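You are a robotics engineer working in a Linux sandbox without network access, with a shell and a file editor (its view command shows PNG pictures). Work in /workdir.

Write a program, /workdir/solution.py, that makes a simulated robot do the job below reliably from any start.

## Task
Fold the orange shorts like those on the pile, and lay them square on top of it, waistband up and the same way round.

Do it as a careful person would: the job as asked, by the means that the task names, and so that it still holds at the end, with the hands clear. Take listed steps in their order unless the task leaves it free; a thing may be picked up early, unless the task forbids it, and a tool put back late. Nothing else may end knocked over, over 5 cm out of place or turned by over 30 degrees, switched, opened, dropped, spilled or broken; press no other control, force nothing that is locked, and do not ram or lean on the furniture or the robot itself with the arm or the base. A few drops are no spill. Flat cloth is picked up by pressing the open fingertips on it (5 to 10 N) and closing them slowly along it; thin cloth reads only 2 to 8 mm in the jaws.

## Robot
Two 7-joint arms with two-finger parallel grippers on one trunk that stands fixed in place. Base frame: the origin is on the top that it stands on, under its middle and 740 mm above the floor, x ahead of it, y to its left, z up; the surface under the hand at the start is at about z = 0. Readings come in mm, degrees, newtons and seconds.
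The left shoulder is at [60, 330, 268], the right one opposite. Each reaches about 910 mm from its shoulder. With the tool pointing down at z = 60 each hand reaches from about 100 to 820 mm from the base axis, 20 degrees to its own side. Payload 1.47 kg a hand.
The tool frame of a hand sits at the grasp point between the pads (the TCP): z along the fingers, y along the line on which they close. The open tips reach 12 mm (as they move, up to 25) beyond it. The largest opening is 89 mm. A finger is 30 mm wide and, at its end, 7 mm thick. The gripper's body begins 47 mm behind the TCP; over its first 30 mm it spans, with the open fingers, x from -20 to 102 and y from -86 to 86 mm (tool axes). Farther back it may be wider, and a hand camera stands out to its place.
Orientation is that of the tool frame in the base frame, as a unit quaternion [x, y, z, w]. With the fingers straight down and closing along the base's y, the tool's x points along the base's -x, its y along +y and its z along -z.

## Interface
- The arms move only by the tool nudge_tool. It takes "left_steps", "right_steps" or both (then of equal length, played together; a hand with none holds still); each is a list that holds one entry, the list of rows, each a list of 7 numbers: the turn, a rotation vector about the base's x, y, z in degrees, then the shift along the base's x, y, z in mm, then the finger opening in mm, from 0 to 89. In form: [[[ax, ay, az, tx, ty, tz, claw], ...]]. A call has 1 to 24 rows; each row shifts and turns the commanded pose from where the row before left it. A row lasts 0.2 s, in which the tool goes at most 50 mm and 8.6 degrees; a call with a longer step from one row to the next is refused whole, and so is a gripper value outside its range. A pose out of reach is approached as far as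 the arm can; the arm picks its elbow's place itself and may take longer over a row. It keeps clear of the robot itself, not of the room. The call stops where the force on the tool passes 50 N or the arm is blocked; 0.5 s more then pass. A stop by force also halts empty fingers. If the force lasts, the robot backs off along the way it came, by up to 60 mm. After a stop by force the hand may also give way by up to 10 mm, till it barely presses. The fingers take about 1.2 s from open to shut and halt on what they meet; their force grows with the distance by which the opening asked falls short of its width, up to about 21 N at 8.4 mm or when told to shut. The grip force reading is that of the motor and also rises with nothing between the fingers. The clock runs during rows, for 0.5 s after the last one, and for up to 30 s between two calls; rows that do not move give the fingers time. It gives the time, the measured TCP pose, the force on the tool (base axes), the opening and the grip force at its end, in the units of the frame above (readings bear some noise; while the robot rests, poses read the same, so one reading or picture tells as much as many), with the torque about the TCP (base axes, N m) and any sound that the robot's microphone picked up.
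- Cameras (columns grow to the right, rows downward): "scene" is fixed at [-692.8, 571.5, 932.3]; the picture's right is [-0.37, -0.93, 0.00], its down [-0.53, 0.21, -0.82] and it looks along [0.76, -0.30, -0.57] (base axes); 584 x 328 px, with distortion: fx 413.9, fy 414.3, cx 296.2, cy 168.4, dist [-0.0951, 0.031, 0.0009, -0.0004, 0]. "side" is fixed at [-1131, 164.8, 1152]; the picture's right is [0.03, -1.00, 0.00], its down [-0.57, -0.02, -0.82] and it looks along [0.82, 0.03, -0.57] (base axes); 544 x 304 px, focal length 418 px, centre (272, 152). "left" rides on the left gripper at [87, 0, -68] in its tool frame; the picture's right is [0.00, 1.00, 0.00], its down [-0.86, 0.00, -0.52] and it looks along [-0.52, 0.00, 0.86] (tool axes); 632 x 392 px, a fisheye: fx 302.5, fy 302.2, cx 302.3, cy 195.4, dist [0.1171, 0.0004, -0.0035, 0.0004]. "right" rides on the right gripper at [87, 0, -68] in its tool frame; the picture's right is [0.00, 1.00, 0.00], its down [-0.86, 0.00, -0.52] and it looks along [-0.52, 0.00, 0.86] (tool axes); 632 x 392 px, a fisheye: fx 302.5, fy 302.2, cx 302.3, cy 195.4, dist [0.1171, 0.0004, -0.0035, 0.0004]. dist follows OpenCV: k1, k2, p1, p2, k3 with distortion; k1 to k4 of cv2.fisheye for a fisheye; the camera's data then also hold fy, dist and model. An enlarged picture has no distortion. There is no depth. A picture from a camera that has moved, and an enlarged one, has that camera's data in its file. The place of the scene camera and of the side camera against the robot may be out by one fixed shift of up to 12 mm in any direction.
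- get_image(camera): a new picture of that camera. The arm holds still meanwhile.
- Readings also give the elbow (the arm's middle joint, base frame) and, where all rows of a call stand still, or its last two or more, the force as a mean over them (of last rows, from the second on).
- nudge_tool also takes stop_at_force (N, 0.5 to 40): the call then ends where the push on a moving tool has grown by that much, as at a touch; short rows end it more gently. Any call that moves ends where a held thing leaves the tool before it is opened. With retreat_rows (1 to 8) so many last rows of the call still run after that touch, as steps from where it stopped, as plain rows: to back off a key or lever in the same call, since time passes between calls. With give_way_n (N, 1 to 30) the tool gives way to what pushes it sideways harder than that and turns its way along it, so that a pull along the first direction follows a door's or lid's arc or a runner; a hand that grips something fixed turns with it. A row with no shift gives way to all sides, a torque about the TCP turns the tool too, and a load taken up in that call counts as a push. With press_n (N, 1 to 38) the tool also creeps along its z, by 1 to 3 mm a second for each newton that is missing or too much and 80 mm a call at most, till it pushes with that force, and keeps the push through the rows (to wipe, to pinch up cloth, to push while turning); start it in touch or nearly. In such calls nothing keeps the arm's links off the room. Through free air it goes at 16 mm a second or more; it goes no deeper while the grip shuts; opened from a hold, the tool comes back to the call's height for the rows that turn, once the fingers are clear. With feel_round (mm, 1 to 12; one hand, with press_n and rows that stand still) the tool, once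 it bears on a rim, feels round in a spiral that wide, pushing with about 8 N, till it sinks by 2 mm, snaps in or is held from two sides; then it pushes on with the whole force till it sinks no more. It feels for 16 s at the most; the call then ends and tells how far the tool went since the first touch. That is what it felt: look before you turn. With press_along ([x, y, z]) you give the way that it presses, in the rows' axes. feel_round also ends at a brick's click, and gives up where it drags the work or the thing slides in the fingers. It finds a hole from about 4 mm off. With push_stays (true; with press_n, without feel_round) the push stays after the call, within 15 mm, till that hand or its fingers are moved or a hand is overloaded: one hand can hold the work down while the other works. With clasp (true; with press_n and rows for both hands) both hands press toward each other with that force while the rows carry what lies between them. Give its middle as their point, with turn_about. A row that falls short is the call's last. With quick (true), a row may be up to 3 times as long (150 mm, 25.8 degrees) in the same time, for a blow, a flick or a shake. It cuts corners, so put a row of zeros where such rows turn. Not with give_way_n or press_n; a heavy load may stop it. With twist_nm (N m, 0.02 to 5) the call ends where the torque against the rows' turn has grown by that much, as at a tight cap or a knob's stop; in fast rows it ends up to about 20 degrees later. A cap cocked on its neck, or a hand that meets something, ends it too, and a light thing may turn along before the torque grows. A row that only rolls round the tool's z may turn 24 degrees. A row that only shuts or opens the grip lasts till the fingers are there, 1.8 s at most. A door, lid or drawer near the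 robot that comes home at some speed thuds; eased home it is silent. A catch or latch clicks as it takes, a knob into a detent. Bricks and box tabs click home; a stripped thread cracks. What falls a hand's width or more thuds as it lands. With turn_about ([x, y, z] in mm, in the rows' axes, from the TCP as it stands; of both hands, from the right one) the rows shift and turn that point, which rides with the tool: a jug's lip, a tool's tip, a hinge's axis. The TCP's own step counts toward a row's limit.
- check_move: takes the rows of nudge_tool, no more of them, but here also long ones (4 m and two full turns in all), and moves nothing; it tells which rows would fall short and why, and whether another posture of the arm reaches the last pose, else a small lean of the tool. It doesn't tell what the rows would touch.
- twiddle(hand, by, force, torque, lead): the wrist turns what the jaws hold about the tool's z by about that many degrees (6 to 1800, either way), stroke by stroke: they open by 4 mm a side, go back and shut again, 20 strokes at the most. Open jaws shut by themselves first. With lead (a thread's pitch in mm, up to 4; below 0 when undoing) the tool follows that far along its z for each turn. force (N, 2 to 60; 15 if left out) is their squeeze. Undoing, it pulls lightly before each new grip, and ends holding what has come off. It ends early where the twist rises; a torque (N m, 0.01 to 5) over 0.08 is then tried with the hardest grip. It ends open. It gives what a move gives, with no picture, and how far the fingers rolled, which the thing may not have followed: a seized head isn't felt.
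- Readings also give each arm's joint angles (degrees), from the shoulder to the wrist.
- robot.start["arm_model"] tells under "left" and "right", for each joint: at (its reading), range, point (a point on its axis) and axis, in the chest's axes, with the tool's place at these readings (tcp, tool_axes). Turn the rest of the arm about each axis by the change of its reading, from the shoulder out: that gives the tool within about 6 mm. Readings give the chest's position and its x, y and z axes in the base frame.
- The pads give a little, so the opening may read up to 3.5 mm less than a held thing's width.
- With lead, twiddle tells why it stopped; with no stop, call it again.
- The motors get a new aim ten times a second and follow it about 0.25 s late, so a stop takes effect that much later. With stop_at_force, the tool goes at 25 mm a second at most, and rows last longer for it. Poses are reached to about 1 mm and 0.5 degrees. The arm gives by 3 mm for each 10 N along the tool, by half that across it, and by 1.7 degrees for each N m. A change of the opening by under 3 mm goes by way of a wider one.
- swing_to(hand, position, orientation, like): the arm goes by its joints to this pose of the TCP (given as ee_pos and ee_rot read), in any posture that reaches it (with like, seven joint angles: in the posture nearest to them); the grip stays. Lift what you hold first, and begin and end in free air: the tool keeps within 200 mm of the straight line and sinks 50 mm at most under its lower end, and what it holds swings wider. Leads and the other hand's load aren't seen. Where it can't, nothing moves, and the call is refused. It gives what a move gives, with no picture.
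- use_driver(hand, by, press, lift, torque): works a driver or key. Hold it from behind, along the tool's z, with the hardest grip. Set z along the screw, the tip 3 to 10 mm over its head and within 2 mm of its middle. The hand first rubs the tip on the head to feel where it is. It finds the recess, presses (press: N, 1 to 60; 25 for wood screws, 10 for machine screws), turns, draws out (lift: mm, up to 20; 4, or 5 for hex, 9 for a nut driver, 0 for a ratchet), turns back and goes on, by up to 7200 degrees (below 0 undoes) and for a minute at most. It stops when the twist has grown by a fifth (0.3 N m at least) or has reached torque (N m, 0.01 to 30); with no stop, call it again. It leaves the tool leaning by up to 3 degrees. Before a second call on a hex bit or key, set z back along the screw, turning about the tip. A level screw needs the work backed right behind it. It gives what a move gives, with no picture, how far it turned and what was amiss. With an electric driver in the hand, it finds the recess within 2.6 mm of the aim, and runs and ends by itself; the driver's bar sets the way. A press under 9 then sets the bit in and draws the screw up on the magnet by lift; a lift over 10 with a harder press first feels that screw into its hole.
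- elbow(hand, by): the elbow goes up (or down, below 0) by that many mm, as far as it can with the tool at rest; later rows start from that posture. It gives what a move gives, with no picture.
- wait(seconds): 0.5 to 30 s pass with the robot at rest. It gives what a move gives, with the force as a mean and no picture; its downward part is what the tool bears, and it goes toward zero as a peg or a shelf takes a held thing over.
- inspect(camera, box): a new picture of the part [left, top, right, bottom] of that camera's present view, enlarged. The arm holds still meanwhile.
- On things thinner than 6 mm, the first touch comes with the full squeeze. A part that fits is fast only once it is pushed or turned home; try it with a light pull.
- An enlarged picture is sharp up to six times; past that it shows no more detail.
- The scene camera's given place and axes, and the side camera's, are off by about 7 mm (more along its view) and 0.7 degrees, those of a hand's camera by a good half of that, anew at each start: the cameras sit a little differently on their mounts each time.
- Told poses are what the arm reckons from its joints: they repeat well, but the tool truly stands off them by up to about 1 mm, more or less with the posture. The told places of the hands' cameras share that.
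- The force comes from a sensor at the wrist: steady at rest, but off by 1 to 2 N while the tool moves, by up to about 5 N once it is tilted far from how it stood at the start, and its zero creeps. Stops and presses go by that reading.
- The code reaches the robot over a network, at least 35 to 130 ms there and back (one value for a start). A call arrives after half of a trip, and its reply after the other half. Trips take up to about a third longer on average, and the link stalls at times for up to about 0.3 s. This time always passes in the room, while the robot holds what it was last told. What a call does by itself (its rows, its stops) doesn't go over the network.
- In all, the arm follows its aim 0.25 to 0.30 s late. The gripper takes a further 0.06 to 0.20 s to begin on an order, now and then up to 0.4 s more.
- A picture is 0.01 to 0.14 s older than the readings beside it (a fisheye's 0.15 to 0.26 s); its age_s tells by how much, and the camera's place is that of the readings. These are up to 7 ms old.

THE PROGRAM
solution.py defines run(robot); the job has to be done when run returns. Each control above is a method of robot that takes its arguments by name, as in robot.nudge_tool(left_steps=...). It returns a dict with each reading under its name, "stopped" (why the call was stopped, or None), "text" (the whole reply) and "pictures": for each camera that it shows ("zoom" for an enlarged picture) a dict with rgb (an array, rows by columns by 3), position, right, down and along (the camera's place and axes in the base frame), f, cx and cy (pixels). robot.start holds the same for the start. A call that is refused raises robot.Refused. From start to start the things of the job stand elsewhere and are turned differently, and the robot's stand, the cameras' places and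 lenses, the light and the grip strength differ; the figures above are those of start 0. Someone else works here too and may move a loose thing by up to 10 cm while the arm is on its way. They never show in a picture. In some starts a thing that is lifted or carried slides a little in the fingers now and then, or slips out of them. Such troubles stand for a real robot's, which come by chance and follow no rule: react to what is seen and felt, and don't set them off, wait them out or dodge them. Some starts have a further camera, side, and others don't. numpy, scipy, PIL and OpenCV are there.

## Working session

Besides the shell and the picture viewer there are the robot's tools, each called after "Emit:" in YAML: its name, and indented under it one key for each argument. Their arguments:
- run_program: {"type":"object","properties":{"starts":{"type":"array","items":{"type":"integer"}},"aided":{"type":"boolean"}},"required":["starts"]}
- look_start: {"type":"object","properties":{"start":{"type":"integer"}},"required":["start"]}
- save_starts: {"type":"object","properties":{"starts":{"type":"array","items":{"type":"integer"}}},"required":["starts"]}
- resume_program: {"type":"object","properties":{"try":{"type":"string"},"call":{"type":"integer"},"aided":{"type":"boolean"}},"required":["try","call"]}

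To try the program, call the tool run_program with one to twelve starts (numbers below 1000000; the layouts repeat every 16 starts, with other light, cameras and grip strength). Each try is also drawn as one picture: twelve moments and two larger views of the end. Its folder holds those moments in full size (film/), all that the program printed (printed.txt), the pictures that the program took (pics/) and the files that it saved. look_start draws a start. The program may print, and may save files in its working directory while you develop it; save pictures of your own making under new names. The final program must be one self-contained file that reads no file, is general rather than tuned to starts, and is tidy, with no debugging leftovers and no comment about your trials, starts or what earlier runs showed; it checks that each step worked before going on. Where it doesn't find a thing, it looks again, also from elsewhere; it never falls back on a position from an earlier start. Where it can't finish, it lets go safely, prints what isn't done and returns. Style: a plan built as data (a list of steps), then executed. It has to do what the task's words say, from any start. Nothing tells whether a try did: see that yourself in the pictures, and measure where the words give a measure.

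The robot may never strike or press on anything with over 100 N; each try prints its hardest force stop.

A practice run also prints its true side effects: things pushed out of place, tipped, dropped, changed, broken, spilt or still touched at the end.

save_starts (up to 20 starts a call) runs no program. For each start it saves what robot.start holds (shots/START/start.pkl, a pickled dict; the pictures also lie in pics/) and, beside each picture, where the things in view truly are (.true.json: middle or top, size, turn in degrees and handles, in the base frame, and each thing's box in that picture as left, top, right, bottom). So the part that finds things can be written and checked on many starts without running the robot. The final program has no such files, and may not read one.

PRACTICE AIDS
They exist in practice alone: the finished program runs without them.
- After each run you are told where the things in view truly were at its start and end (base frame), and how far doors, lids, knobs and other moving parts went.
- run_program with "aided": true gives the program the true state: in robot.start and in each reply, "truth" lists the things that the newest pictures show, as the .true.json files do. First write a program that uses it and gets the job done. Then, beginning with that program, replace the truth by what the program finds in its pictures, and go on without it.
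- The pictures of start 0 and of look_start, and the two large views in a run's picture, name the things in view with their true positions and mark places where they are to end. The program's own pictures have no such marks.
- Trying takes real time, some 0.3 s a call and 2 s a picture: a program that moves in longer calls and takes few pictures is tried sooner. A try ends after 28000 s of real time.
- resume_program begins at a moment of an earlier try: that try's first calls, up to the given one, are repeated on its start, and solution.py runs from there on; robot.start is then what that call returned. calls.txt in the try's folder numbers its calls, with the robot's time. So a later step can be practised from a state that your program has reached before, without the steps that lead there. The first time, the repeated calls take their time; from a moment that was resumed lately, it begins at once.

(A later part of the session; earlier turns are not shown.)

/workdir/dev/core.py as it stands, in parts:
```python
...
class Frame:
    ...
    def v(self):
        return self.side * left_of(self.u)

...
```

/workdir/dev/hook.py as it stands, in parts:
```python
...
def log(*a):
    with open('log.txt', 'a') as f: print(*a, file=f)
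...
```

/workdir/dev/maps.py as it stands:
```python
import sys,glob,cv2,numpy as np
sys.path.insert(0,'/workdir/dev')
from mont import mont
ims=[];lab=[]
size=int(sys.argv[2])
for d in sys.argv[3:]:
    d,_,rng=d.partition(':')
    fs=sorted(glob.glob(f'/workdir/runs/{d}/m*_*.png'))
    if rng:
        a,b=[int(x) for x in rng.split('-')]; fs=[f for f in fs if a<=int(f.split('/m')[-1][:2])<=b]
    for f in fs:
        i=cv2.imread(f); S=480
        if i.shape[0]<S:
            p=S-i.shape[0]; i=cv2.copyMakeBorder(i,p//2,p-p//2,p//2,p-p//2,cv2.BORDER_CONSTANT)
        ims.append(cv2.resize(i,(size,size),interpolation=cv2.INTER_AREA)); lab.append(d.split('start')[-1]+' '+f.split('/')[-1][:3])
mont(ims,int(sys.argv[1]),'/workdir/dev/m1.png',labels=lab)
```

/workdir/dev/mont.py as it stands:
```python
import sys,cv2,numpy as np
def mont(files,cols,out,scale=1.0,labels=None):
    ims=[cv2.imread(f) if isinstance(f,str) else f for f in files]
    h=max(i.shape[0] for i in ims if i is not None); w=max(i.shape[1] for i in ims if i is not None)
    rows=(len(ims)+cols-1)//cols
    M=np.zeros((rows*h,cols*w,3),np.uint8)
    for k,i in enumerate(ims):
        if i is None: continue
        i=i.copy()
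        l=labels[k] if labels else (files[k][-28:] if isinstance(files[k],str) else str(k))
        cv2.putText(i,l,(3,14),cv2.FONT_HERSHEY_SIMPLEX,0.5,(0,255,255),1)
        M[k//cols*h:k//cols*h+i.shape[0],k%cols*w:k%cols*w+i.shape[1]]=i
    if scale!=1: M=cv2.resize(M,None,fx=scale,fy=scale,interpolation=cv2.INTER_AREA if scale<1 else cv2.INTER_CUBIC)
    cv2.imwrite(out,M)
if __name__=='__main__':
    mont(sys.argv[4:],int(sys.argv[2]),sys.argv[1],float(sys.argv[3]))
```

Emit:
run_program:
  starts: [0,2,3,4,5,7,8,10]
  aided: true

```text
start 0: the program ran to its end; ended at 292 s after 132 calls; force stops 1, the hardest at 57 N; side effects: crew shorts is still touched; picture: runs/017_start0/film.png
truly, at the start (base frame, mm): orange shorts middle [103.0, 160.0, 27.0], its own corners (two of the hem, then the upper outer ends) [[103.0, 207.0, 2.0], [101.0, 107.0, 1.0], [94.0, 103.0, 32.0], [47.0, 115.0, 2.0]], the middle of its top edge [113.0, 78.0, 28.0], 27% lying open; blue plug middle [499.0, 581.0, 7.0], turned -90.0 degrees; blue t-shirt middle [340.0, 260.0, 29.0], its own corners (two of the hem, then the upper outer ends) [[442.0, 212.0, 2.0], [343.0, 324.0, 1.0], [343.0, 303.0, 20.0], [376.0, 181.0, 1.0]], the middle of its top edge [272.0, 283.0, 5.0], 21% lying open
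truly, at the end (base frame, mm): orange shorts middle [419.0, -137.0, 10.0], its own corners (two of the hem, then the upper outer ends) [[333.0, 13.0, 2.0], [479.0, -390.0, 4.0], [502.0, -166.0, 3.0], [401.0, 36.0, 10.0]], the middle of its top edge [442.0, -76.0, 1.0], 64% lying open; blue t-shirt middle [340.0, 260.0, 29.0], its own corners (two of the hem, then the upper outer ends) [[442.0, 212.0, 2.0], [343.0, 324.0, 1.0], [343.0, 303.0, 20.0], [376.0, 181.0, 1.0]], the middle of its top edge [272.0, 283.0, 5.0], 21% lying open; blue plug middle [499.0, 581.0, 7.0], turned -90.0 degrees
lay them flat: a hand did not get to its place

start 2: the program ran to its end; ended at 292 s after 126 calls; force stops 0; side effects: none; picture: runs/017_start2/film.png
truly, at the start (base frame, mm): orange shorts middle [101.0, 160.0, 33.0], its own corners (two of the hem, then the upper outer ends) [[142.0, 154.0, 1.0], [124.0, 235.0, 2.0], [73.0, 198.0, 1.0], [75.0, 157.0, 1.0]], the middle of its top edge [1.0, 145.0, 6.0], 25% lying open; blue plug middle [499.0, 581.0, 7.0], turned -90.0 degrees; blue t-shirt middle [340.0, 261.0, 29.0], its own corners (two of the hem, then the upper outer ends) [[442.0, 213.0, 2.0], [343.0, 324.0, 1.0], [343.0, 303.0, 20.0], [376.0, 181.0, 1.0]], the middle of its top edge [272.0, 283.0, 5.0], 21% lying open
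truly, at the end (base frame, mm): orange shorts middle [404.0, -55.0, 5.0], its own corners (two of the hem, then the upper outer ends) [[530.0, 159.0, 13.0], [524.0, -201.0, 1.0], [257.0, -200.0, 12.0], [244.0, 42.0, 1.0]], the middle of its top edge [245.0, -76.0, 2.0], 93% lying open; blue t-shirt middle [339.0, 261.0, 28.0], its own corners (two of the hem, then the upper outer ends) [[442.0, 213.0, 2.0], [343.0, 324.0, 1.0], [343.0, 303.0, 20.0], [376.0, 181.0, 1.0]], the middle of its top edge [272.0, 283.0, 5.0], 21% lying open; folded orange shorts middle [104.0, -543.0, 38.0], turned -96.0 degrees; folded orange shorts middle [99.0, -539.0, 7.0], turned -97.0 degrees; folded orange shorts middle [93.0, -548.0, 22.0], turned -95.0 degrees
lay them on the pile: the folded shorts are not the shape of those on the pile

start 3: the program ran to its end; ended at 291 s after 126 calls; force stops 0; side effects: crew shorts is still touched; picture: runs/017_start3/film.png
truly, at the start (base frame, mm): orange shorts middle [101.0, 160.0, 33.0], its own corners (two of the hem, then the upper outer ends) [[142.0, 154.0, 1.0], [124.0, 235.0, 2.0], [73.0, 198.0, 1.0], [75.0, 157.0, 1.0]], the middle of its top edge [1.0, 145.0, 6.0], 25% lying open; blue plug middle [499.0, 581.0, 7.0], turned -90.0 degrees; blue t-shirt middle [340.0, 260.0, 29.0], its own corners (two of the hem, then the upper outer ends) [[442.0, 212.0, 2.0], [343.0, 324.0, 1.0], [343.0, 303.0, 20.0], [376.0, 181.0, 1.0]], the middle of its top edge [272.0, 283.0, 5.0], 21% lying open
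truly, at the end (base frame, mm): orange shorts middle [328.0, -82.0, 274.0], its own corners (two of the hem, then the upper outer ends) [[337.0, -259.0, 393.0], [329.0, 118.0, 395.0], [357.0, 44.0, 152.0], [315.0, -163.0, 108.0]], the middle of its top edge [329.0, -67.0, 126.0], 20% lying open; blue t-shirt middle [340.0, 260.0, 28.0], its own corners (two of the hem, then the upper outer ends) [[442.0, 213.0, 2.0], [343.0, 324.0, 1.0], [343.0, 303.0, 20.0], [376.0, 181.0, 1.0]], the middle of its top edge [272.0, 283.0, 5.0], 21% lying open
open the shorts out: the cloth slipped out of the fingers

start 4: the program ran to its end; ended at 290 s after 125 calls; force stops 0; side effects: none; picture: runs/017_start4/film.png
truly, at the start (base frame, mm): orange shorts middle [45.0, 150.0, 33.0], its own corners (two of the hem, then the upper outer ends) [[4.0, 156.0, 1.0], [22.0, 75.0, 2.0], [73.0, 112.0, 1.0], [71.0, 153.0, 1.0]], the middle of its top edge [145.0, 165.0, 6.0], 25% lying open; blue plug middle [449.0, 581.0, 7.0], turned -90.0 degrees; blue t-shirt middle [290.0, 260.0, 29.0], its own corners (two of the hem, then the upper outer ends) [[392.0, 212.0, 2.0], [293.0, 324.0, 1.0], [293.0, 303.0, 20.0], [326.0, 181.0, 1.0]], the middle of its top edge [222.0, 283.0, 5.0], 21% lying open
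truly, at the end (base frame, mm): orange shorts middle [410.0, -62.0, 6.0], its own corners (two of the hem, then the upper outer ends) [[544.0, 138.0, 6.0], [565.0, -244.0, 24.0], [249.0, -184.0, 14.0], [248.0, 55.0, 9.0]], the middle of its top edge [246.0, -62.0, 2.0], 90% lying open; blue t-shirt middle [290.0, 261.0, 28.0], its own corners (two of the hem, then the upper outer ends) [[392.0, 212.0, 2.0], [293.0, 324.0, 1.0], [293.0, 303.0, 20.0], [326.0, 181.0, 1.0]], the middle of its top edge [222.0, 283.0, 5.0], 21% lying open; folded orange shorts middle [55.0, -525.0, 38.0], turned -96.0 degrees; folded orange shorts middle [51.0, -521.0, 7.0], turned -98.0 degrees; folded orange shorts middle [45.0, -530.0, 22.0], turned -95.0 degrees
lay them flat: the cloth slipped out of the fingers

start 5: the program ran to its end; ended at 290 s after 122 calls; force stops 0; side effects: none; picture: runs/017_start5/film.png
truly, at the start (base frame, mm): orange shorts middle [101.0, 160.0, 33.0], its own corners (two of the hem, then the upper outer ends) [[142.0, 154.0, 1.0], [124.0, 235.0, 2.0], [73.0, 198.0, 1.0], [75.0, 157.0, 1.0]], the middle of its top edge [1.0, 145.0, 6.0], 25% lying open; blue plug middle [499.0, 581.0, 7.0], turned -90.0 degrees; blue t-shirt middle [340.0, 261.0, 29.0], its own corners (two of the hem, then the upper outer ends) [[442.0, 213.0, 2.0], [343.0, 324.0, 1.0], [343.0, 303.0, 20.0], [376.0, 181.0, 1.0]], the middle of its top edge [272.0, 283.0, 5.0], 21% lying open
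truly, at the end (base frame, mm): orange shorts middle [399.0, -78.0, 8.0], its own corners (two of the hem, then the upper outer ends) [[555.0, 126.0, 11.0], [515.0, -234.0, 3.0], [247.0, -199.0, 13.0], [247.0, 33.0, 24.0]], the middle of its top edge [240.0, -84.0, 2.0], 84% lying open; blue t-shirt middle [340.0, 261.0, 29.0], its own corners (two of the hem, then the upper outer ends) [[442.0, 213.0, 2.0], [343.0, 324.0, 1.0], [343.0, 303.0, 20.0], [376.0, 181.0, 1.0]], the middle of its top edge [272.0, 283.0, 5.0], 21% lying open

start 7: the program ran to its end; ended at 194 s after 84 calls; force stops 0; side effects: none; picture: runs/017_start7/film.png
truly, at the start (base frame, mm): orange shorts middle [101.0, 160.0, 33.0], its own corners (two of the hem, then the upper outer ends) [[142.0, 154.0, 1.0], [124.0, 235.0, 2.0], [73.0, 198.0, 1.0], [75.0, 157.0, 1.0]], the middle of its top edge [1.0, 145.0, 6.0], 25% lying open; blue t-shirt middle [340.0, 261.0, 29.0], its own corners (two of the hem, then the upper outer ends) [[442.0, 213.0, 2.0], [343.0, 324.0, 1.0], [343.0, 303.0, 20.0], [376.0, 181.0, 1.0]], the middle of its top edge [272.0, 283.0, 5.0], 21% lying open; blue plug middle [499.0, 581.0, 7.0], turned -90.0 degrees
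truly, at the end (base frame, mm): orange shorts middle [373.0, -28.0, 13.0], its own corners (two of the hem, then the upper outer ends) [[306.0, 68.0, 18.0], [512.0, 70.0, 1.0], [284.0, 6.0, 2.0], [229.0, -143.0, 2.0]], the middle of its top edge [269.0, -120.0, 3.0], 51% lying open; blue t-shirt middle [340.0, 261.0, 29.0], its own corners (two of the hem, then the upper outer ends) [[442.0, 213.0, 2.0], [343.0, 324.0, 1.0], [343.0, 303.0, 20.0], [376.0, 181.0, 1.0]], the middle of its top edge [272.0, 283.0, 5.0], 21% lying open
lay them flat: the cloth slipped out of the fingers
lay them flat: the shorts would not lie flat
Not done: lay them flat; fold leg on leg; fold the legs up; measure the pile; lay them on the pile; check the pile; take the hands away

start 8: the program ran to its end; ended at 261 s after 114 calls; force stops 0; side effects: none; picture: runs/017_start8/film.png
truly, at the start (base frame, mm): orange shorts middle [101.0, 160.0, 33.0], its own corners (two of the hem, then the upper outer ends) [[142.0, 154.0, 1.0], [124.0, 235.0, 2.0], [73.0, 198.0, 1.0], [75.0, 157.0, 1.0]], the middle of its top edge [1.0, 145.0, 6.0], 25% lying open; blue plug middle [499.0, 581.0, 7.0], turned -90.0 degrees; blue t-shirt middle [340.0, 260.0, 29.0], its own corners (two of the hem, then the upper outer ends) [[442.0, 212.0, 2.0], [343.0, 324.0, 1.0], [343.0, 303.0, 20.0], [376.0, 181.0, 1.0]], the middle of its top edge [272.0, 283.0, 5.0], 21% lying open
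truly, at the end (base frame, mm): orange shorts middle [128.0, -503.0, 57.0], its own corners (two of the hem, then the upper outer ends) [[155.0, -599.0, 53.0], [116.0, -571.0, 46.0], [246.0, -542.0, 38.0], [229.0, -547.0, 24.0]], the middle of its top edge [244.0, -433.0, 25.0], 32% lying open; blue t-shirt middle [340.0, 261.0, 28.0], its own corners (two of the hem, then the upper outer ends) [[442.0, 212.0, 2.0], [343.0, 324.0, 1.0], [343.0, 303.0, 20.0], [376.0, 181.0, 1.0]], the middle of its top edge [272.0, 283.0, 5.0], 21% lying open; folded orange shorts middle [116.0, -511.0, 38.0], turned -90.0 degrees; blue t-shirt middle [326.0, -627.0, 28.0], its own corners (two of the hem, then the upper outer ends) [[348.0, -545.0, 2.0], [425.0, -710.0, 9.0], [302.0, -684.0, 1.0], [309.0, -600.0, 1.0]], the middle of its top edge [306.0, -692.0, 3.0], 20% lying open; folded orange shorts middle [108.0, -522.0, 22.0], turned -89.0 degrees; folded orange shorts middle [112.0, -514.0, 7.0], turned -91.0 degrees
The shorts lie folded on the pile.

start 10: the program ran to its end; ended at 280 s after 134 calls; force stops 0; side effects: crew shirt0 was pushed out of place; picture: runs/017_start10/film.png
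truly, at the start (base frame, mm): orange shorts middle [51.0, 160.0, 33.0], its own corners (two of the hem, then the upper outer ends) [[92.0, 154.0, 1.0], [74.0, 235.0, 2.0], [23.0, 198.0, 1.0], [25.0, 157.0, 1.0]], the middle of its top edge [-49.0, 145.0, 6.0], 25% lying open; blue t-shirt middle [290.0, 261.0, 29.0], its own corners (two of the hem, then the upper outer ends) [[392.0, 213.0, 2.0], [293.0, 324.0, 1.0], [293.0, 303.0, 20.0], [326.0, 181.0, 1.0]], the middle of its top edge [222.0, 283.0, 5.0], 21% lying open; blue plug middle [449.0, 581.0, 7.0], turned -90.0 degrees
truly, at the end (base frame, mm): orange shorts middle [420.0, -123.0, 12.0], its own corners (two of the hem, then the upper outer ends) [[252.0, -26.0, 8.0], [487.0, -377.0, 13.0], [393.0, -132.0, 1.0], [420.0, 56.0, 4.0]], the middle of its top edge [432.0, -28.0, 1.0], 54% lying open; blue t-shirt middle [424.0, -155.0, 24.0], its own corners (two of the hem, then the upper outer ends) [[504.0, -72.0, 3.0], [465.0, 58.0, 2.0], [322.0, 22.0, 1.0], [467.0, -333.0, 6.0]], the middle of its top edge [348.0, -190.0, 2.0], 48% lying open; blue t-shirt middle [276.0, -627.0, 28.0], its own corners (two of the hem, then the upper outer ends) [[298.0, -545.0, 2.0], [376.0, -710.0, 9.0], [253.0, -684.0, 1.0], [259.0, -600.0, 1.0]], the middle of its top edge [256.0, -692.0, 3.0], 20% lying open
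lay them flat: the cloth slipped out of the fingers
open the shorts out: the shorts are nowhere to be seen
Not done: open the shorts out; lay them flat; fold leg on leg; fold the legs up; measure the pile; lay them on the pile; check the pile; take the hands away
```

```bash
cd /workdir; cat > dev/sum.sh <<'E'
#!/bin/bash
cd /workdir
for d in runs/$1_start*; do echo "== $d"; grep -E '^(##|!!|END| >|  band|  fit (flat|half)|  packet|  squint|  PILE|  OVER)|STOP|REFUSED|NOTE' $d/log.txt | sed -E 's/ q\[[^]]*\]//g; s/ real=[0-9]+ call=/ c/; s/^## (....[^=]*) t=/##\1 t/; s/^  fit (flat|half).* iou ([0-9.]+) gap ([0-9]+)/\1\2g\3/; s/^  band /b/; s/ True/+/; s/ False/-/; s/bNone-/b-/; s/ > draw_out/D/; s/ > spread/S/; s/ > recover/R/; s/ > hang_by_waist/W/; s/ +/ /g' | cut -c1-${2:-150} | tr '\n' '|' | sed -E 's/\|##(open|fold leg on|measure)/\n##\1/g'; echo; done
E
chmod +x dev/sum.sh; dev/sum.sh 017
```

```text
== runs/017_start0
##find the shorts and the pile t0 c0|##feel the pile's height t14 c8| 11 nudge t=24 r[151,-517,73] F[0,0,0] w0.0 STOP stopped in row 9 (right hand): the force on the tool changed by as much as was asked; the commanded p|##check the camera t25 c12| PILE [ 215.1 -402.2] -179.9 [187, 206] top 46.6| PILE [ 213.3 -404.6] -179.9 [188, 207] top 46.6| squint [-1.33357495 -0.63016631]
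##open the shorts out t35 c18|b-|D|b-|D|b-|S|b-|S|b-|D|b204-|S|b-|S|b155+|##lay them flat t238 c105|W|b155+| REFUSED swing_to it found no way there; nothing moved {'hand': 'left', 'position': [312.02111651674494, -32.56034147497403, 227.36439379921504], 'lik| 111 nudge t=251 l[344,-30,148] F[2,21,-5] w2.4 r[329,-140,148] F[-2,-21,5] w3.3 NOTE right hand out of reach, approached as far as the arm can: row 3| 112 nudge t=252 l[348,-28,183] F[3,21,-11] w2.4 r[336,-136,175] F[-3,-20,10] w3.3 NOTE right hand out of reach, approached as far as the arm can: row|!! Trouble('a hand did not get to its place')|R| 114 nudge t=255 l[346,-36,146] F[1,5,-1] w44.7 NOTE left hand out of reach, approached as far as the arm can: row 3 (row 3: the arm would meet the ot| 115 nudge t=257 r[328,-144,142] F[0,0,0] w45.3 STOP stopped in row 5 (left hand): the force on the tool passed its limit at 57 N (the readings are fr
##open the shorts out t257 c115|b-|D|b-|D|END real=1313|
== runs/017_start10
##find the shorts and the pile t0 c0|##feel the pile's height t19 c13| 16 nudge t=29 r[77,-578,71] F[0,1,3] w0.0 STOP stopped in row 10 (right hand): the force on the tool changed by as much as was asked; the commanded p|##check the camera t30 c17| PILE [ 146.6 -457.1] -179.2 [192, 211] top 45.0| PILE [ 158.4 -457.4] -179.3 [192, 211] top 45.0| squint [ 5.96018522 -0.37847197]
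##open the shorts out t39 c23|b-|D|b-|D|b202-|S|b246+|##lay them flat t125 c61|W|b246+|flat0.945g32|W|b243+|flat0.952g26|S|W|b241+| 102 nudge t=224 l[285,9,119] F[0,0,-1] w3.1 r[312,-185,120] F[0,0,-1] w0.0 STOP stopped in row 4 (right hand): the held thing left the tool; the comm|!! Trouble('the cloth slipped out of the fingers')|R
##open the shorts out t241 c108|b-|D|!! Trouble('the shorts are nowhere to be seen')|R|END real=1320|
== runs/017_start2
##find the shorts and the pile t0 c0|##feel the pile's height t15 c8| 11 nudge t=25 r[127,-555,72] F[0,0,0] w0.0 STOP stopped in row 10 (right hand): the force on the tool changed by as much as was asked; the commanded |##check the camera t26 c12| PILE [ 206. -443.3] 174.3 [192, 211] top 46.4| PILE [ 216.9 -442.6] 174.5 [192, 211] top 46.4| squint [ 5.40839369 -1.45097976]
##open the shorts out t36 c18|b-|D|b-|D|b203-|S|b243+|##lay them flat t120 c55|W|b243+|flat0.948g24
##fold leg on leg t147 c67|flat0.948g24|##fold the legs up t168 c73|half0.947g14
##measure the pile t194 c83|##lay them on the pile t196 c86|!! Trouble('the folded shorts are not the shape of those on the pile')|R
##open the shorts out t206 c92|b-|D|b-|D|b269+|##lay them flat t260 c117|W|b269+|END real=1274|
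== runs/017_start3
##find the shorts and the pile t0 c0|##feel the pile's height t14 c8| 11 nudge t=23 r[131,-561,72] F[0,0,0] w0.0 STOP stopped in row 10 (right hand): the force on the tool changed by as much as was asked; the commanded |##check the camera t25 c12| PILE [ 183.4 -431.4] -171.6 [193, 213] top 46.1| PILE [ 188.2 -430.8] -171.6 [192, 212] top 46.1| squint [ 2.45086769 -0.42991067]
##open the shorts out t34 c18|b-|D|b-|D|b-|S| 48 nudge t=105 l[431,21,139] F[1,-1,5] w4.3 r[472,-339,138] F[1,-1,3] w0.0 STOP stopped in row 5 (right hand): the held thing left the tool; the comm|!! Trouble('the cloth slipped out of the fingers')|R
##open the shorts out t119 c54|b-|D|b192-|S|b-|S|b-|D|b-|S| 111 nudge t=257 l[329,97,415] F[0,-4,-1] w3.1 r[330,-227,415] F[0,4,0] w4.3 STOP stopped in row 5 (right hand): the force on the tool changed by as m|b-|S|END real=1338|
== runs/017_start4
##find the shorts and the pile t0 c0|##feel the pile's height t13 c8| 11 nudge t=22 r[80,-534,72] F[0,1,0] w0.0 STOP stopped in row 10 (right hand): the force on the tool changed by as much as was asked; the commanded p|##check the camera t24 c12| PILE [ 160.6 -426.1] 173.3 [189, 208] top 46.2| PILE [ 166.5 -431. ] 173.5 [189, 208] top 46.2| squint [ 2.84445502 -2.98941839]
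##open the shorts out t33 c18|b-|D|b-|D|b193-|S|b-|S|b-|D|b236+|##lay them flat t168 c79|W|b236+| 85 nudge t=190 l[365,-40,369] F[0,0,-1] w2.0 r[417,-227,374] F[0,0,0] w0.8 STOP stopped in row 23 (right hand): the held thing left the tool; the com|!! Trouble('the cloth slipped out of the fingers')|R
##open the shorts out t205 c91|b-|D|b-|S|b241+|##lay them flat t262 c117|W|b241+|END real=1320|
== runs/017_start5
##find the shorts and the pile t0 c0|##feel the pile's height t14 c8| 11 nudge t=23 r[124,-534,72] F[0,1,1] w0.0 STOP stopped in row 10 (right hand): the force on the tool changed by as much as was asked; the commanded |##check the camera t25 c12| PILE [ 197.7 -419.3] 177.4 [191, 211] top 45.9| PILE [ 195.8 -414. ] 177.5 [191, 210] top 45.9| squint [-0.04068087 2.68906309]
##open the shorts out t34 c18|b-|D|b172-|D|b-|S|b227+|##lay them flat t117 c57|W|b227+|flat0.868g71|W|b199+| 76 nudge t=172 l[384,8,415] F[0,-2,-1] w2.1 r[384,-139,415] F[0,3,0] w2.9 STOP stopped in row 2 (right hand): the force on the tool changed by as muc|flat0.805g68|S|W|b169+|flat0.765g63|S|END real=1253|
== runs/017_start7
##find the shorts and the pile t0 c0|##feel the pile's height t15 c8| 11 nudge t=25 r[126,-552,72] F[0,0,1] w0.0 STOP stopped in row 10 (right hand): the force on the tool changed by as much as was asked; the commanded |##check the camera t26 c12| PILE [ 182.7 -435. ] -175.7 [187, 206] top 45.6| PILE [ 181.8 -435.4] -175.6 [187, 206] top 45.6| squint [-0.40919264 -0.26003591]
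##open the shorts out t36 c18|b-|D|b-|D|b185-|S|b206+|##lay them flat t118 c55|W|b206+| 60 nudge t=135 l[334,-22,104] F[2,-3,4] w10.8 r[351,-173,105] F[1,3,4] w0.0 STOP stopped in row 4 (right hand): the held thing left the tool; the com|!! Trouble('the cloth slipped out of the fingers')|R
##open the shorts out t151 c66|b232+|##lay them flat t156 c70|W|b232+|flat0.522g156|!! Trouble('the shorts would not lie flat')|R|END real=878|
== runs/017_start8
##find the shorts and the pile t0 c0|##feel the pile's height t15 c8| 11 nudge t=24 r[144,-527,72] F[0,0,1] w0.0 STOP stopped in row 10 (right hand): the force on the tool changed by as much as was asked; the commanded |##check the camera t26 c12| PILE [ 208.7 -411.7] 179.6 [188, 208] top 45.9| PILE [ 214.5 -398.7] 179.7 [188, 209] top 45.9| squint [5.3839827 4.7279999]
##open the shorts out t35 c18|b-|D|b-|D|b-|S|b224+|##lay them flat t116 c55|W|b224+|flat0.897g32|W|b245+|flat0.939g18
##fold leg on leg t179 c81|flat0.939g18|##fold the legs up t200 c87|half0.934g14
##measure the pile t228 c97|##lay them on the pile t230 c100| packet [246, -66] -1.5 [190, 197]|##check the pile t254 c110| OVERHANG [33, 0, -3, -3]|##take the hands away t257 c113|END real=1165|
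```

```bash
cd /workdir; python3 dev/maps.py 8 240 017_start0:4-20 017_start2:4-20 017_start3:4-20 017_start4:4-20; cp dev/m1.png dev/m2.png; python3 dev/maps.py 8 240 017_start5:4-20 017_start7:4-20 017_start8:4-20 017_start10:4-20
```

```text
(no output)
```

View /workdir/dev/m2.png

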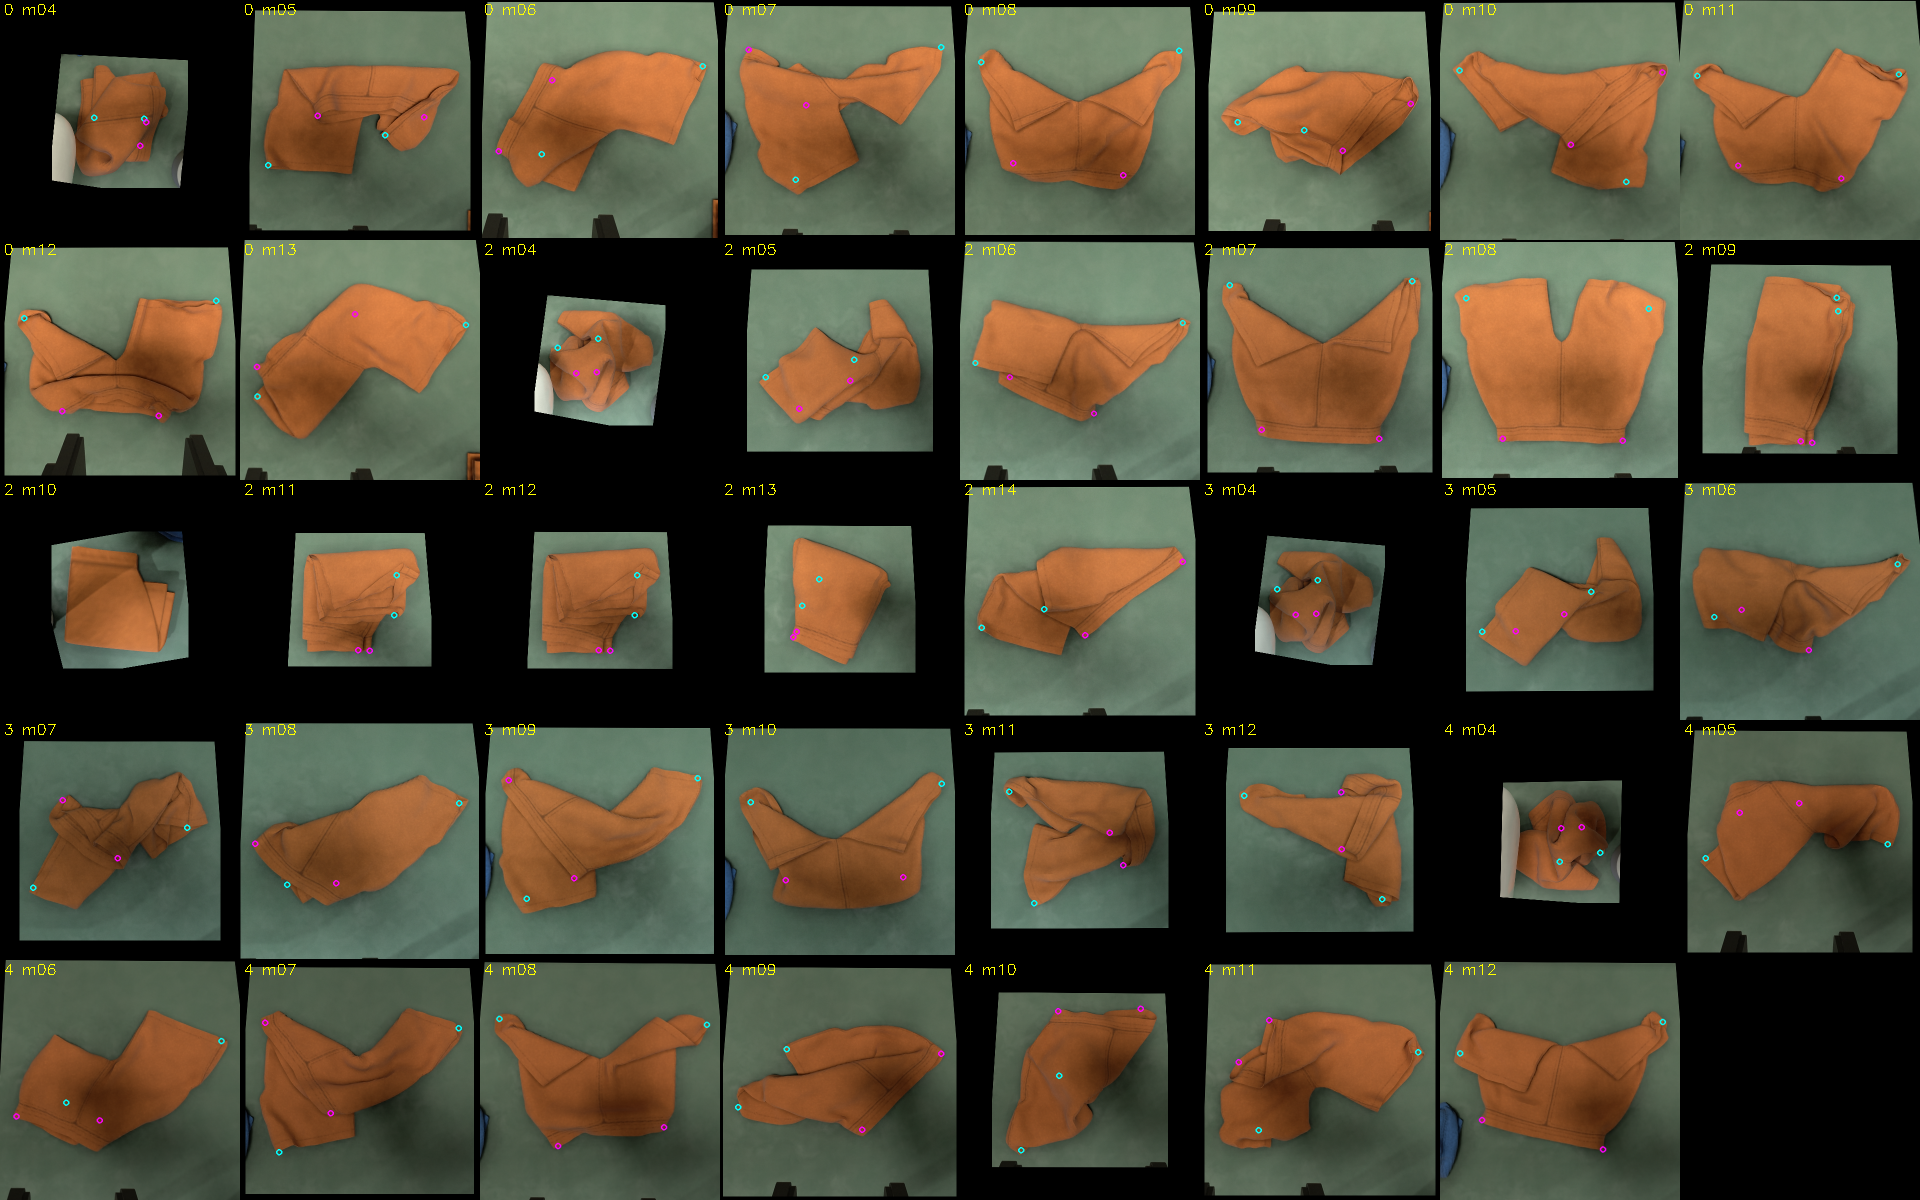

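View /workdir/dev/m1.png

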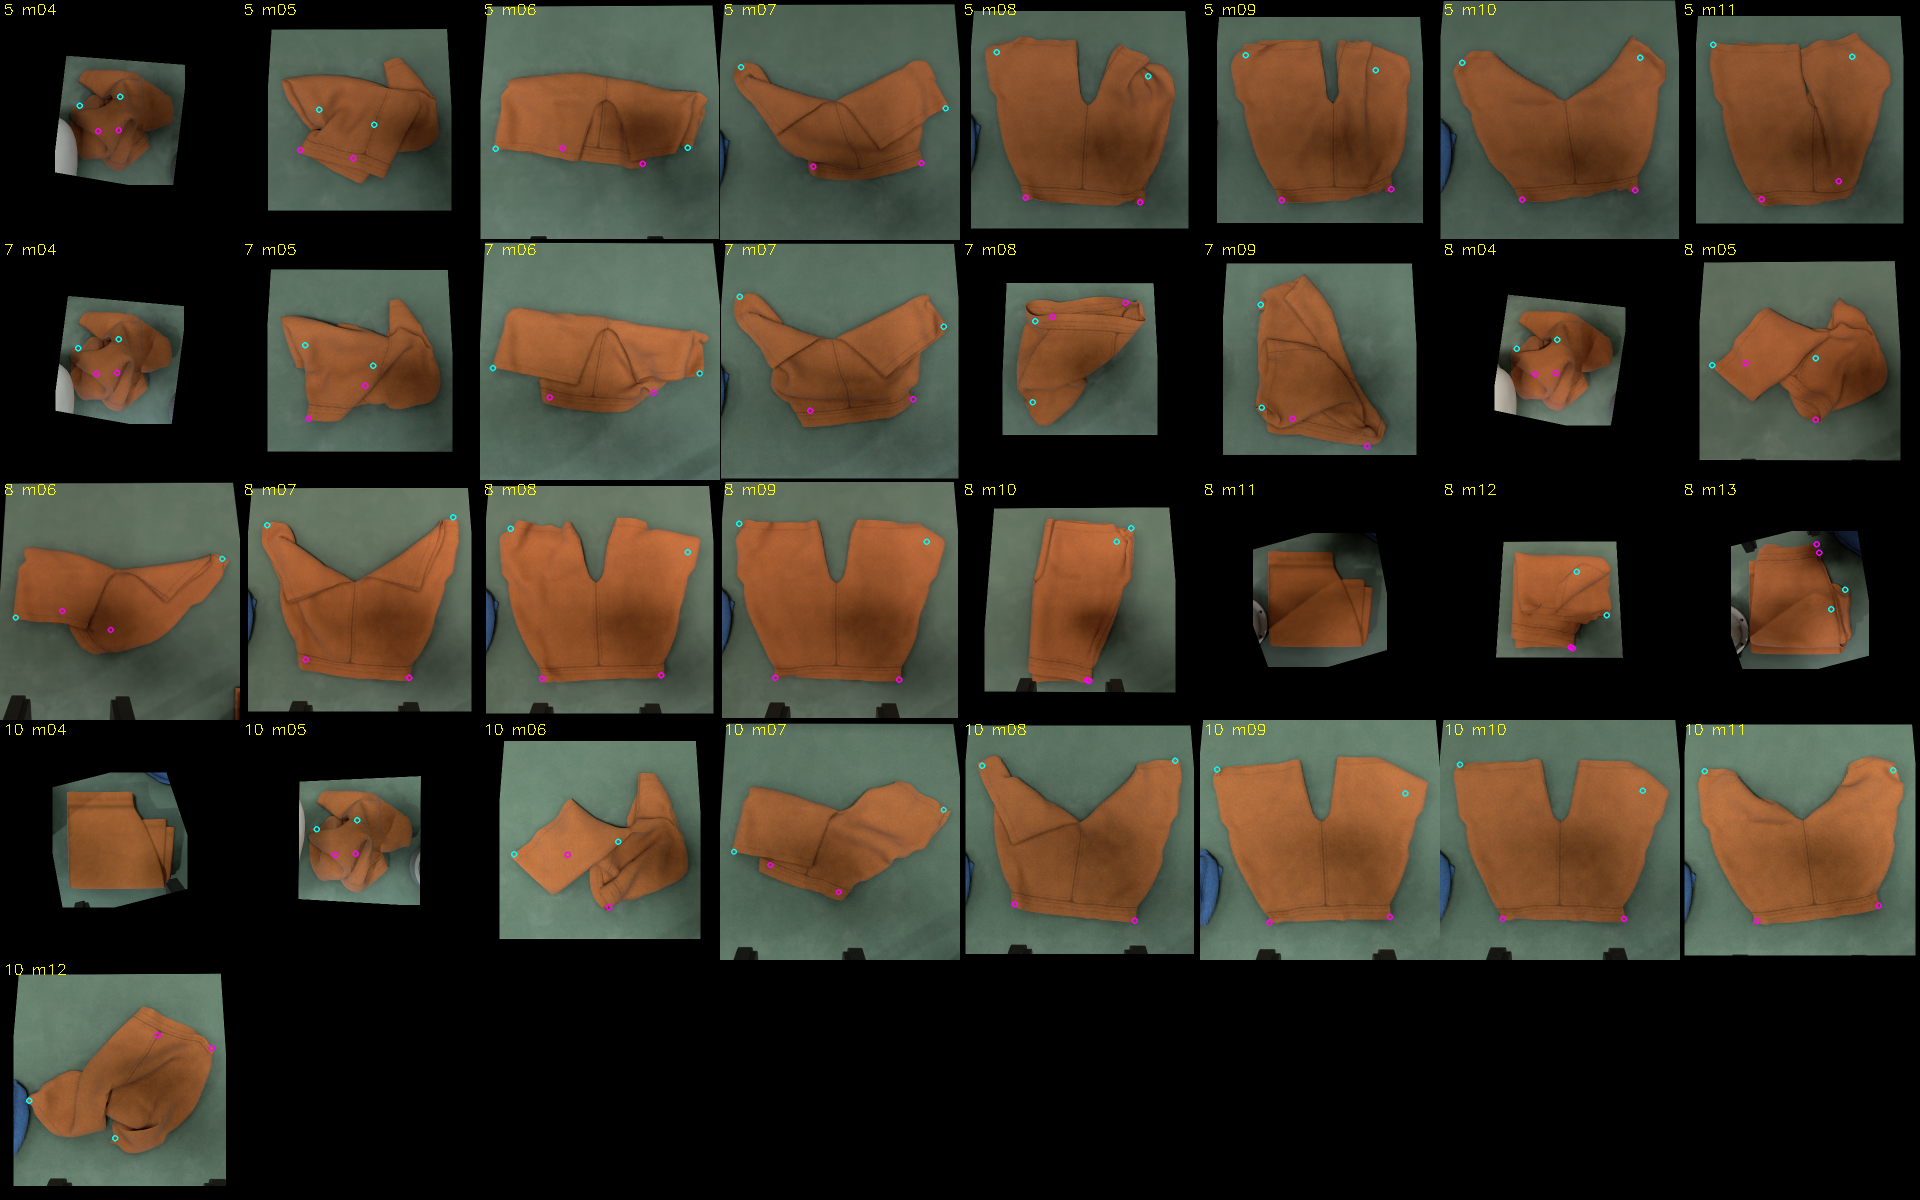

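```bash
cd /workdir; R=runs/017_start; python3 dev/mont.py dev/m1.png 4 1 ${R}2/m08*g ${R}2/m09*g ${R}2/m11*g ${R}2/m10*g ${R}8/m09*g ${R}8/m10*g ${R}8/m12*g ${R}8/m13*g ${R}5/m07*g ${R}5/m08*g ${R}5/m09*g ${R}5/m11*g; cat > dev/pinches.py <<'E'
import re,glob,sys
for d in sorted(glob.glob('/workdir/runs/'+sys.argv[1]+'_start*')):
    L=open(d+'/log.txt').read().splitlines(); kind='';out=[]
    P=lambda l:{m[0]:(eval(m[1]),eval(m[2]),float(m[3])) for m in re.findall(r'([lr])(\[[^]]*\]) F(\[[^]]*\]) w([0-9.]+)',l)}
    for i,l in enumerate(L):
        if l.startswith(' > '): kind=l[3].upper()
        if l.startswith('## '): kind=l[3:12]
        p=P(l)
        if 'nudge' in l and p and all(v[1][2]>=5 and v[0][2]<45 and v[2]<20 for v in p.values()) and all(v[2]>30 for v in P(L[i-1]).values()):
            q=P(L[i+1]); dt=int(re.search(r't=(\d+)',l)[1])-int(re.search(r't=(\d+)',L[i-1])[1])
            out.append(f"{kind}{dt}s "+' '.join(f"{h}:z{v[0][2]} {v[2]}>{q[h][2] if h in q else '-'}" for h,v in p.items()))
    print(d[-7:],' | '.join(out))
E
python3 dev/pinches.py 017
```

```text
_start0 D3s r:z31 4.5>3.9 | D7s r:z27 4.8>2.7 | S8s l:z28 7.5>3.3 r:z26 3.3>3.3 | S7s l:z27 2.7>2.4 r:z26 4.5>3.9 | D2s r:z26 11.1>11.7 | S7s l:z29 6.0>2.7 r:z27 6.9>2.4 | S7s l:z28 6.9>3.6 r:z28 4.5>3.9 | H3s l:z27 6.9>2.4 r:z27 7.5>3.3 | D3s r:z28 2.7>2.7 | D3s r:z28 3.9>-
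start10 D3s r:z37 4.5>3.6 | D7s r:z27 3.1>2.8 | S7s l:z26 3.1>3.1 r:z27 3.6>3.6 | H7s l:z28 3.6>3.1 r:z28 6.4>2.0 | H3s l:z28 12.3>12.0 r:z30 3.9>2.0 | S3s l:z26 2.8>2.5 r:z28 5.3>3.6 | H8s l:z28 3.1>3.1 r:z28 7.6>0.0 | D2s r:z33 5.3>4.8
_start2 D3s r:z34 7.5>5.2 | D3s r:z26 2.3>2.3 | S7s l:z27 2.3>2.3 r:z27 3.5>3.2 | H3s l:z30 4.9>2.0 r:z27 2.0>2.0 | fold leg 7s l:z27 6.7>2.3 r:z30 3.2>3.5 | fold the 7s l:z30 6.4>3.2 r:z32 3.2>3.2 | D7s r:z32 6.1>4.1 | D3s r:z30 3.2>2.9 | H8s l:z29 10.7>10.4 r:z28 2.3>2.0
_start3 D3s r:z37 3.1>3.1 | D7s r:z27 3.1>3.1 | S7s l:z28 4.7>4.3 r:z27 6.5>0.0 | D7s r:z27 4.0>3.7 | S7s l:z27 5.3>4.7 r:z26 3.1>2.8 | S3s l:z27 2.5>2.5 r:z27 3.1>3.1 | D2s r:z30 5.9>4.3 | S7s l:z26 4.3>4.0 r:z33 4.7>4.0 | S7s l:z26 4.7>3.7 r:z32 3.7>3.1
_start4 D2s r:z31 5.2>4.0 | D3s r:z27 2.8>2.8 | S7s l:z28 2.8>2.4 r:z26 3.2>3.2 | S5s l:z27 3.2>3.2 r:z26 3.2>3.2 | D7s r:z28 3.6>3.2 | H4s l:z30 2.0>2.0 r:z28 10.0>10.0 | D7s r:z28 3.2>2.8 | S3s l:z28 6.8>2.8 r:z29 5.6>3.6 | H7s l:z28 3.6>3.2 r:z28 11.6>10.8
_start5 D2s r:z35 8.0>5.5 | D3s r:z29 4.0>3.6 | S8s l:z26 4.0>2.9 r:z28 4.0>3.6 | H8s l:z28 2.5>2.1 r:z28 2.9>2.9 | H7s l:z27 6.5>2.1 r:z28 2.9>2.9 | S4s l:z27 4.0>4.0 r:z28 3.6>3.2 | H7s l:z27 7.2>2.5 r:z28 2.9>2.9 | S7s l:z26 4.8>4.0 r:z26 5.5>2.5
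_start7 D2s r:z35 7.6>6.1 | D3s r:z31 3.2>2.9 | S7s l:z26 3.2>3.2 r:z28 6.8>6.5 | H8s l:z26 11.2>10.8 r:z26 6.8>0.0 | H7s l:z30 2.9>2.5 r:z27 3.6>3.6
_start8 D3s r:z35 6.4>4.0 | D3s r:z27 3.2>2.9 | S8s l:z27 3.2>3.2 r:z27 4.4>3.6 | H3s l:z27 11.2>11.2 r:z27 2.0>2.0 | H8s l:z28 3.2>2.9 r:z30 2.9>2.0 | fold leg 7s l:z27 3.6>3.2 r:z27 6.8>4.4 | fold the 7s l:z31 6.0>4.8 r:z30 7.5>4.0 | lay them 4s r:z32 10.4>8.5
```

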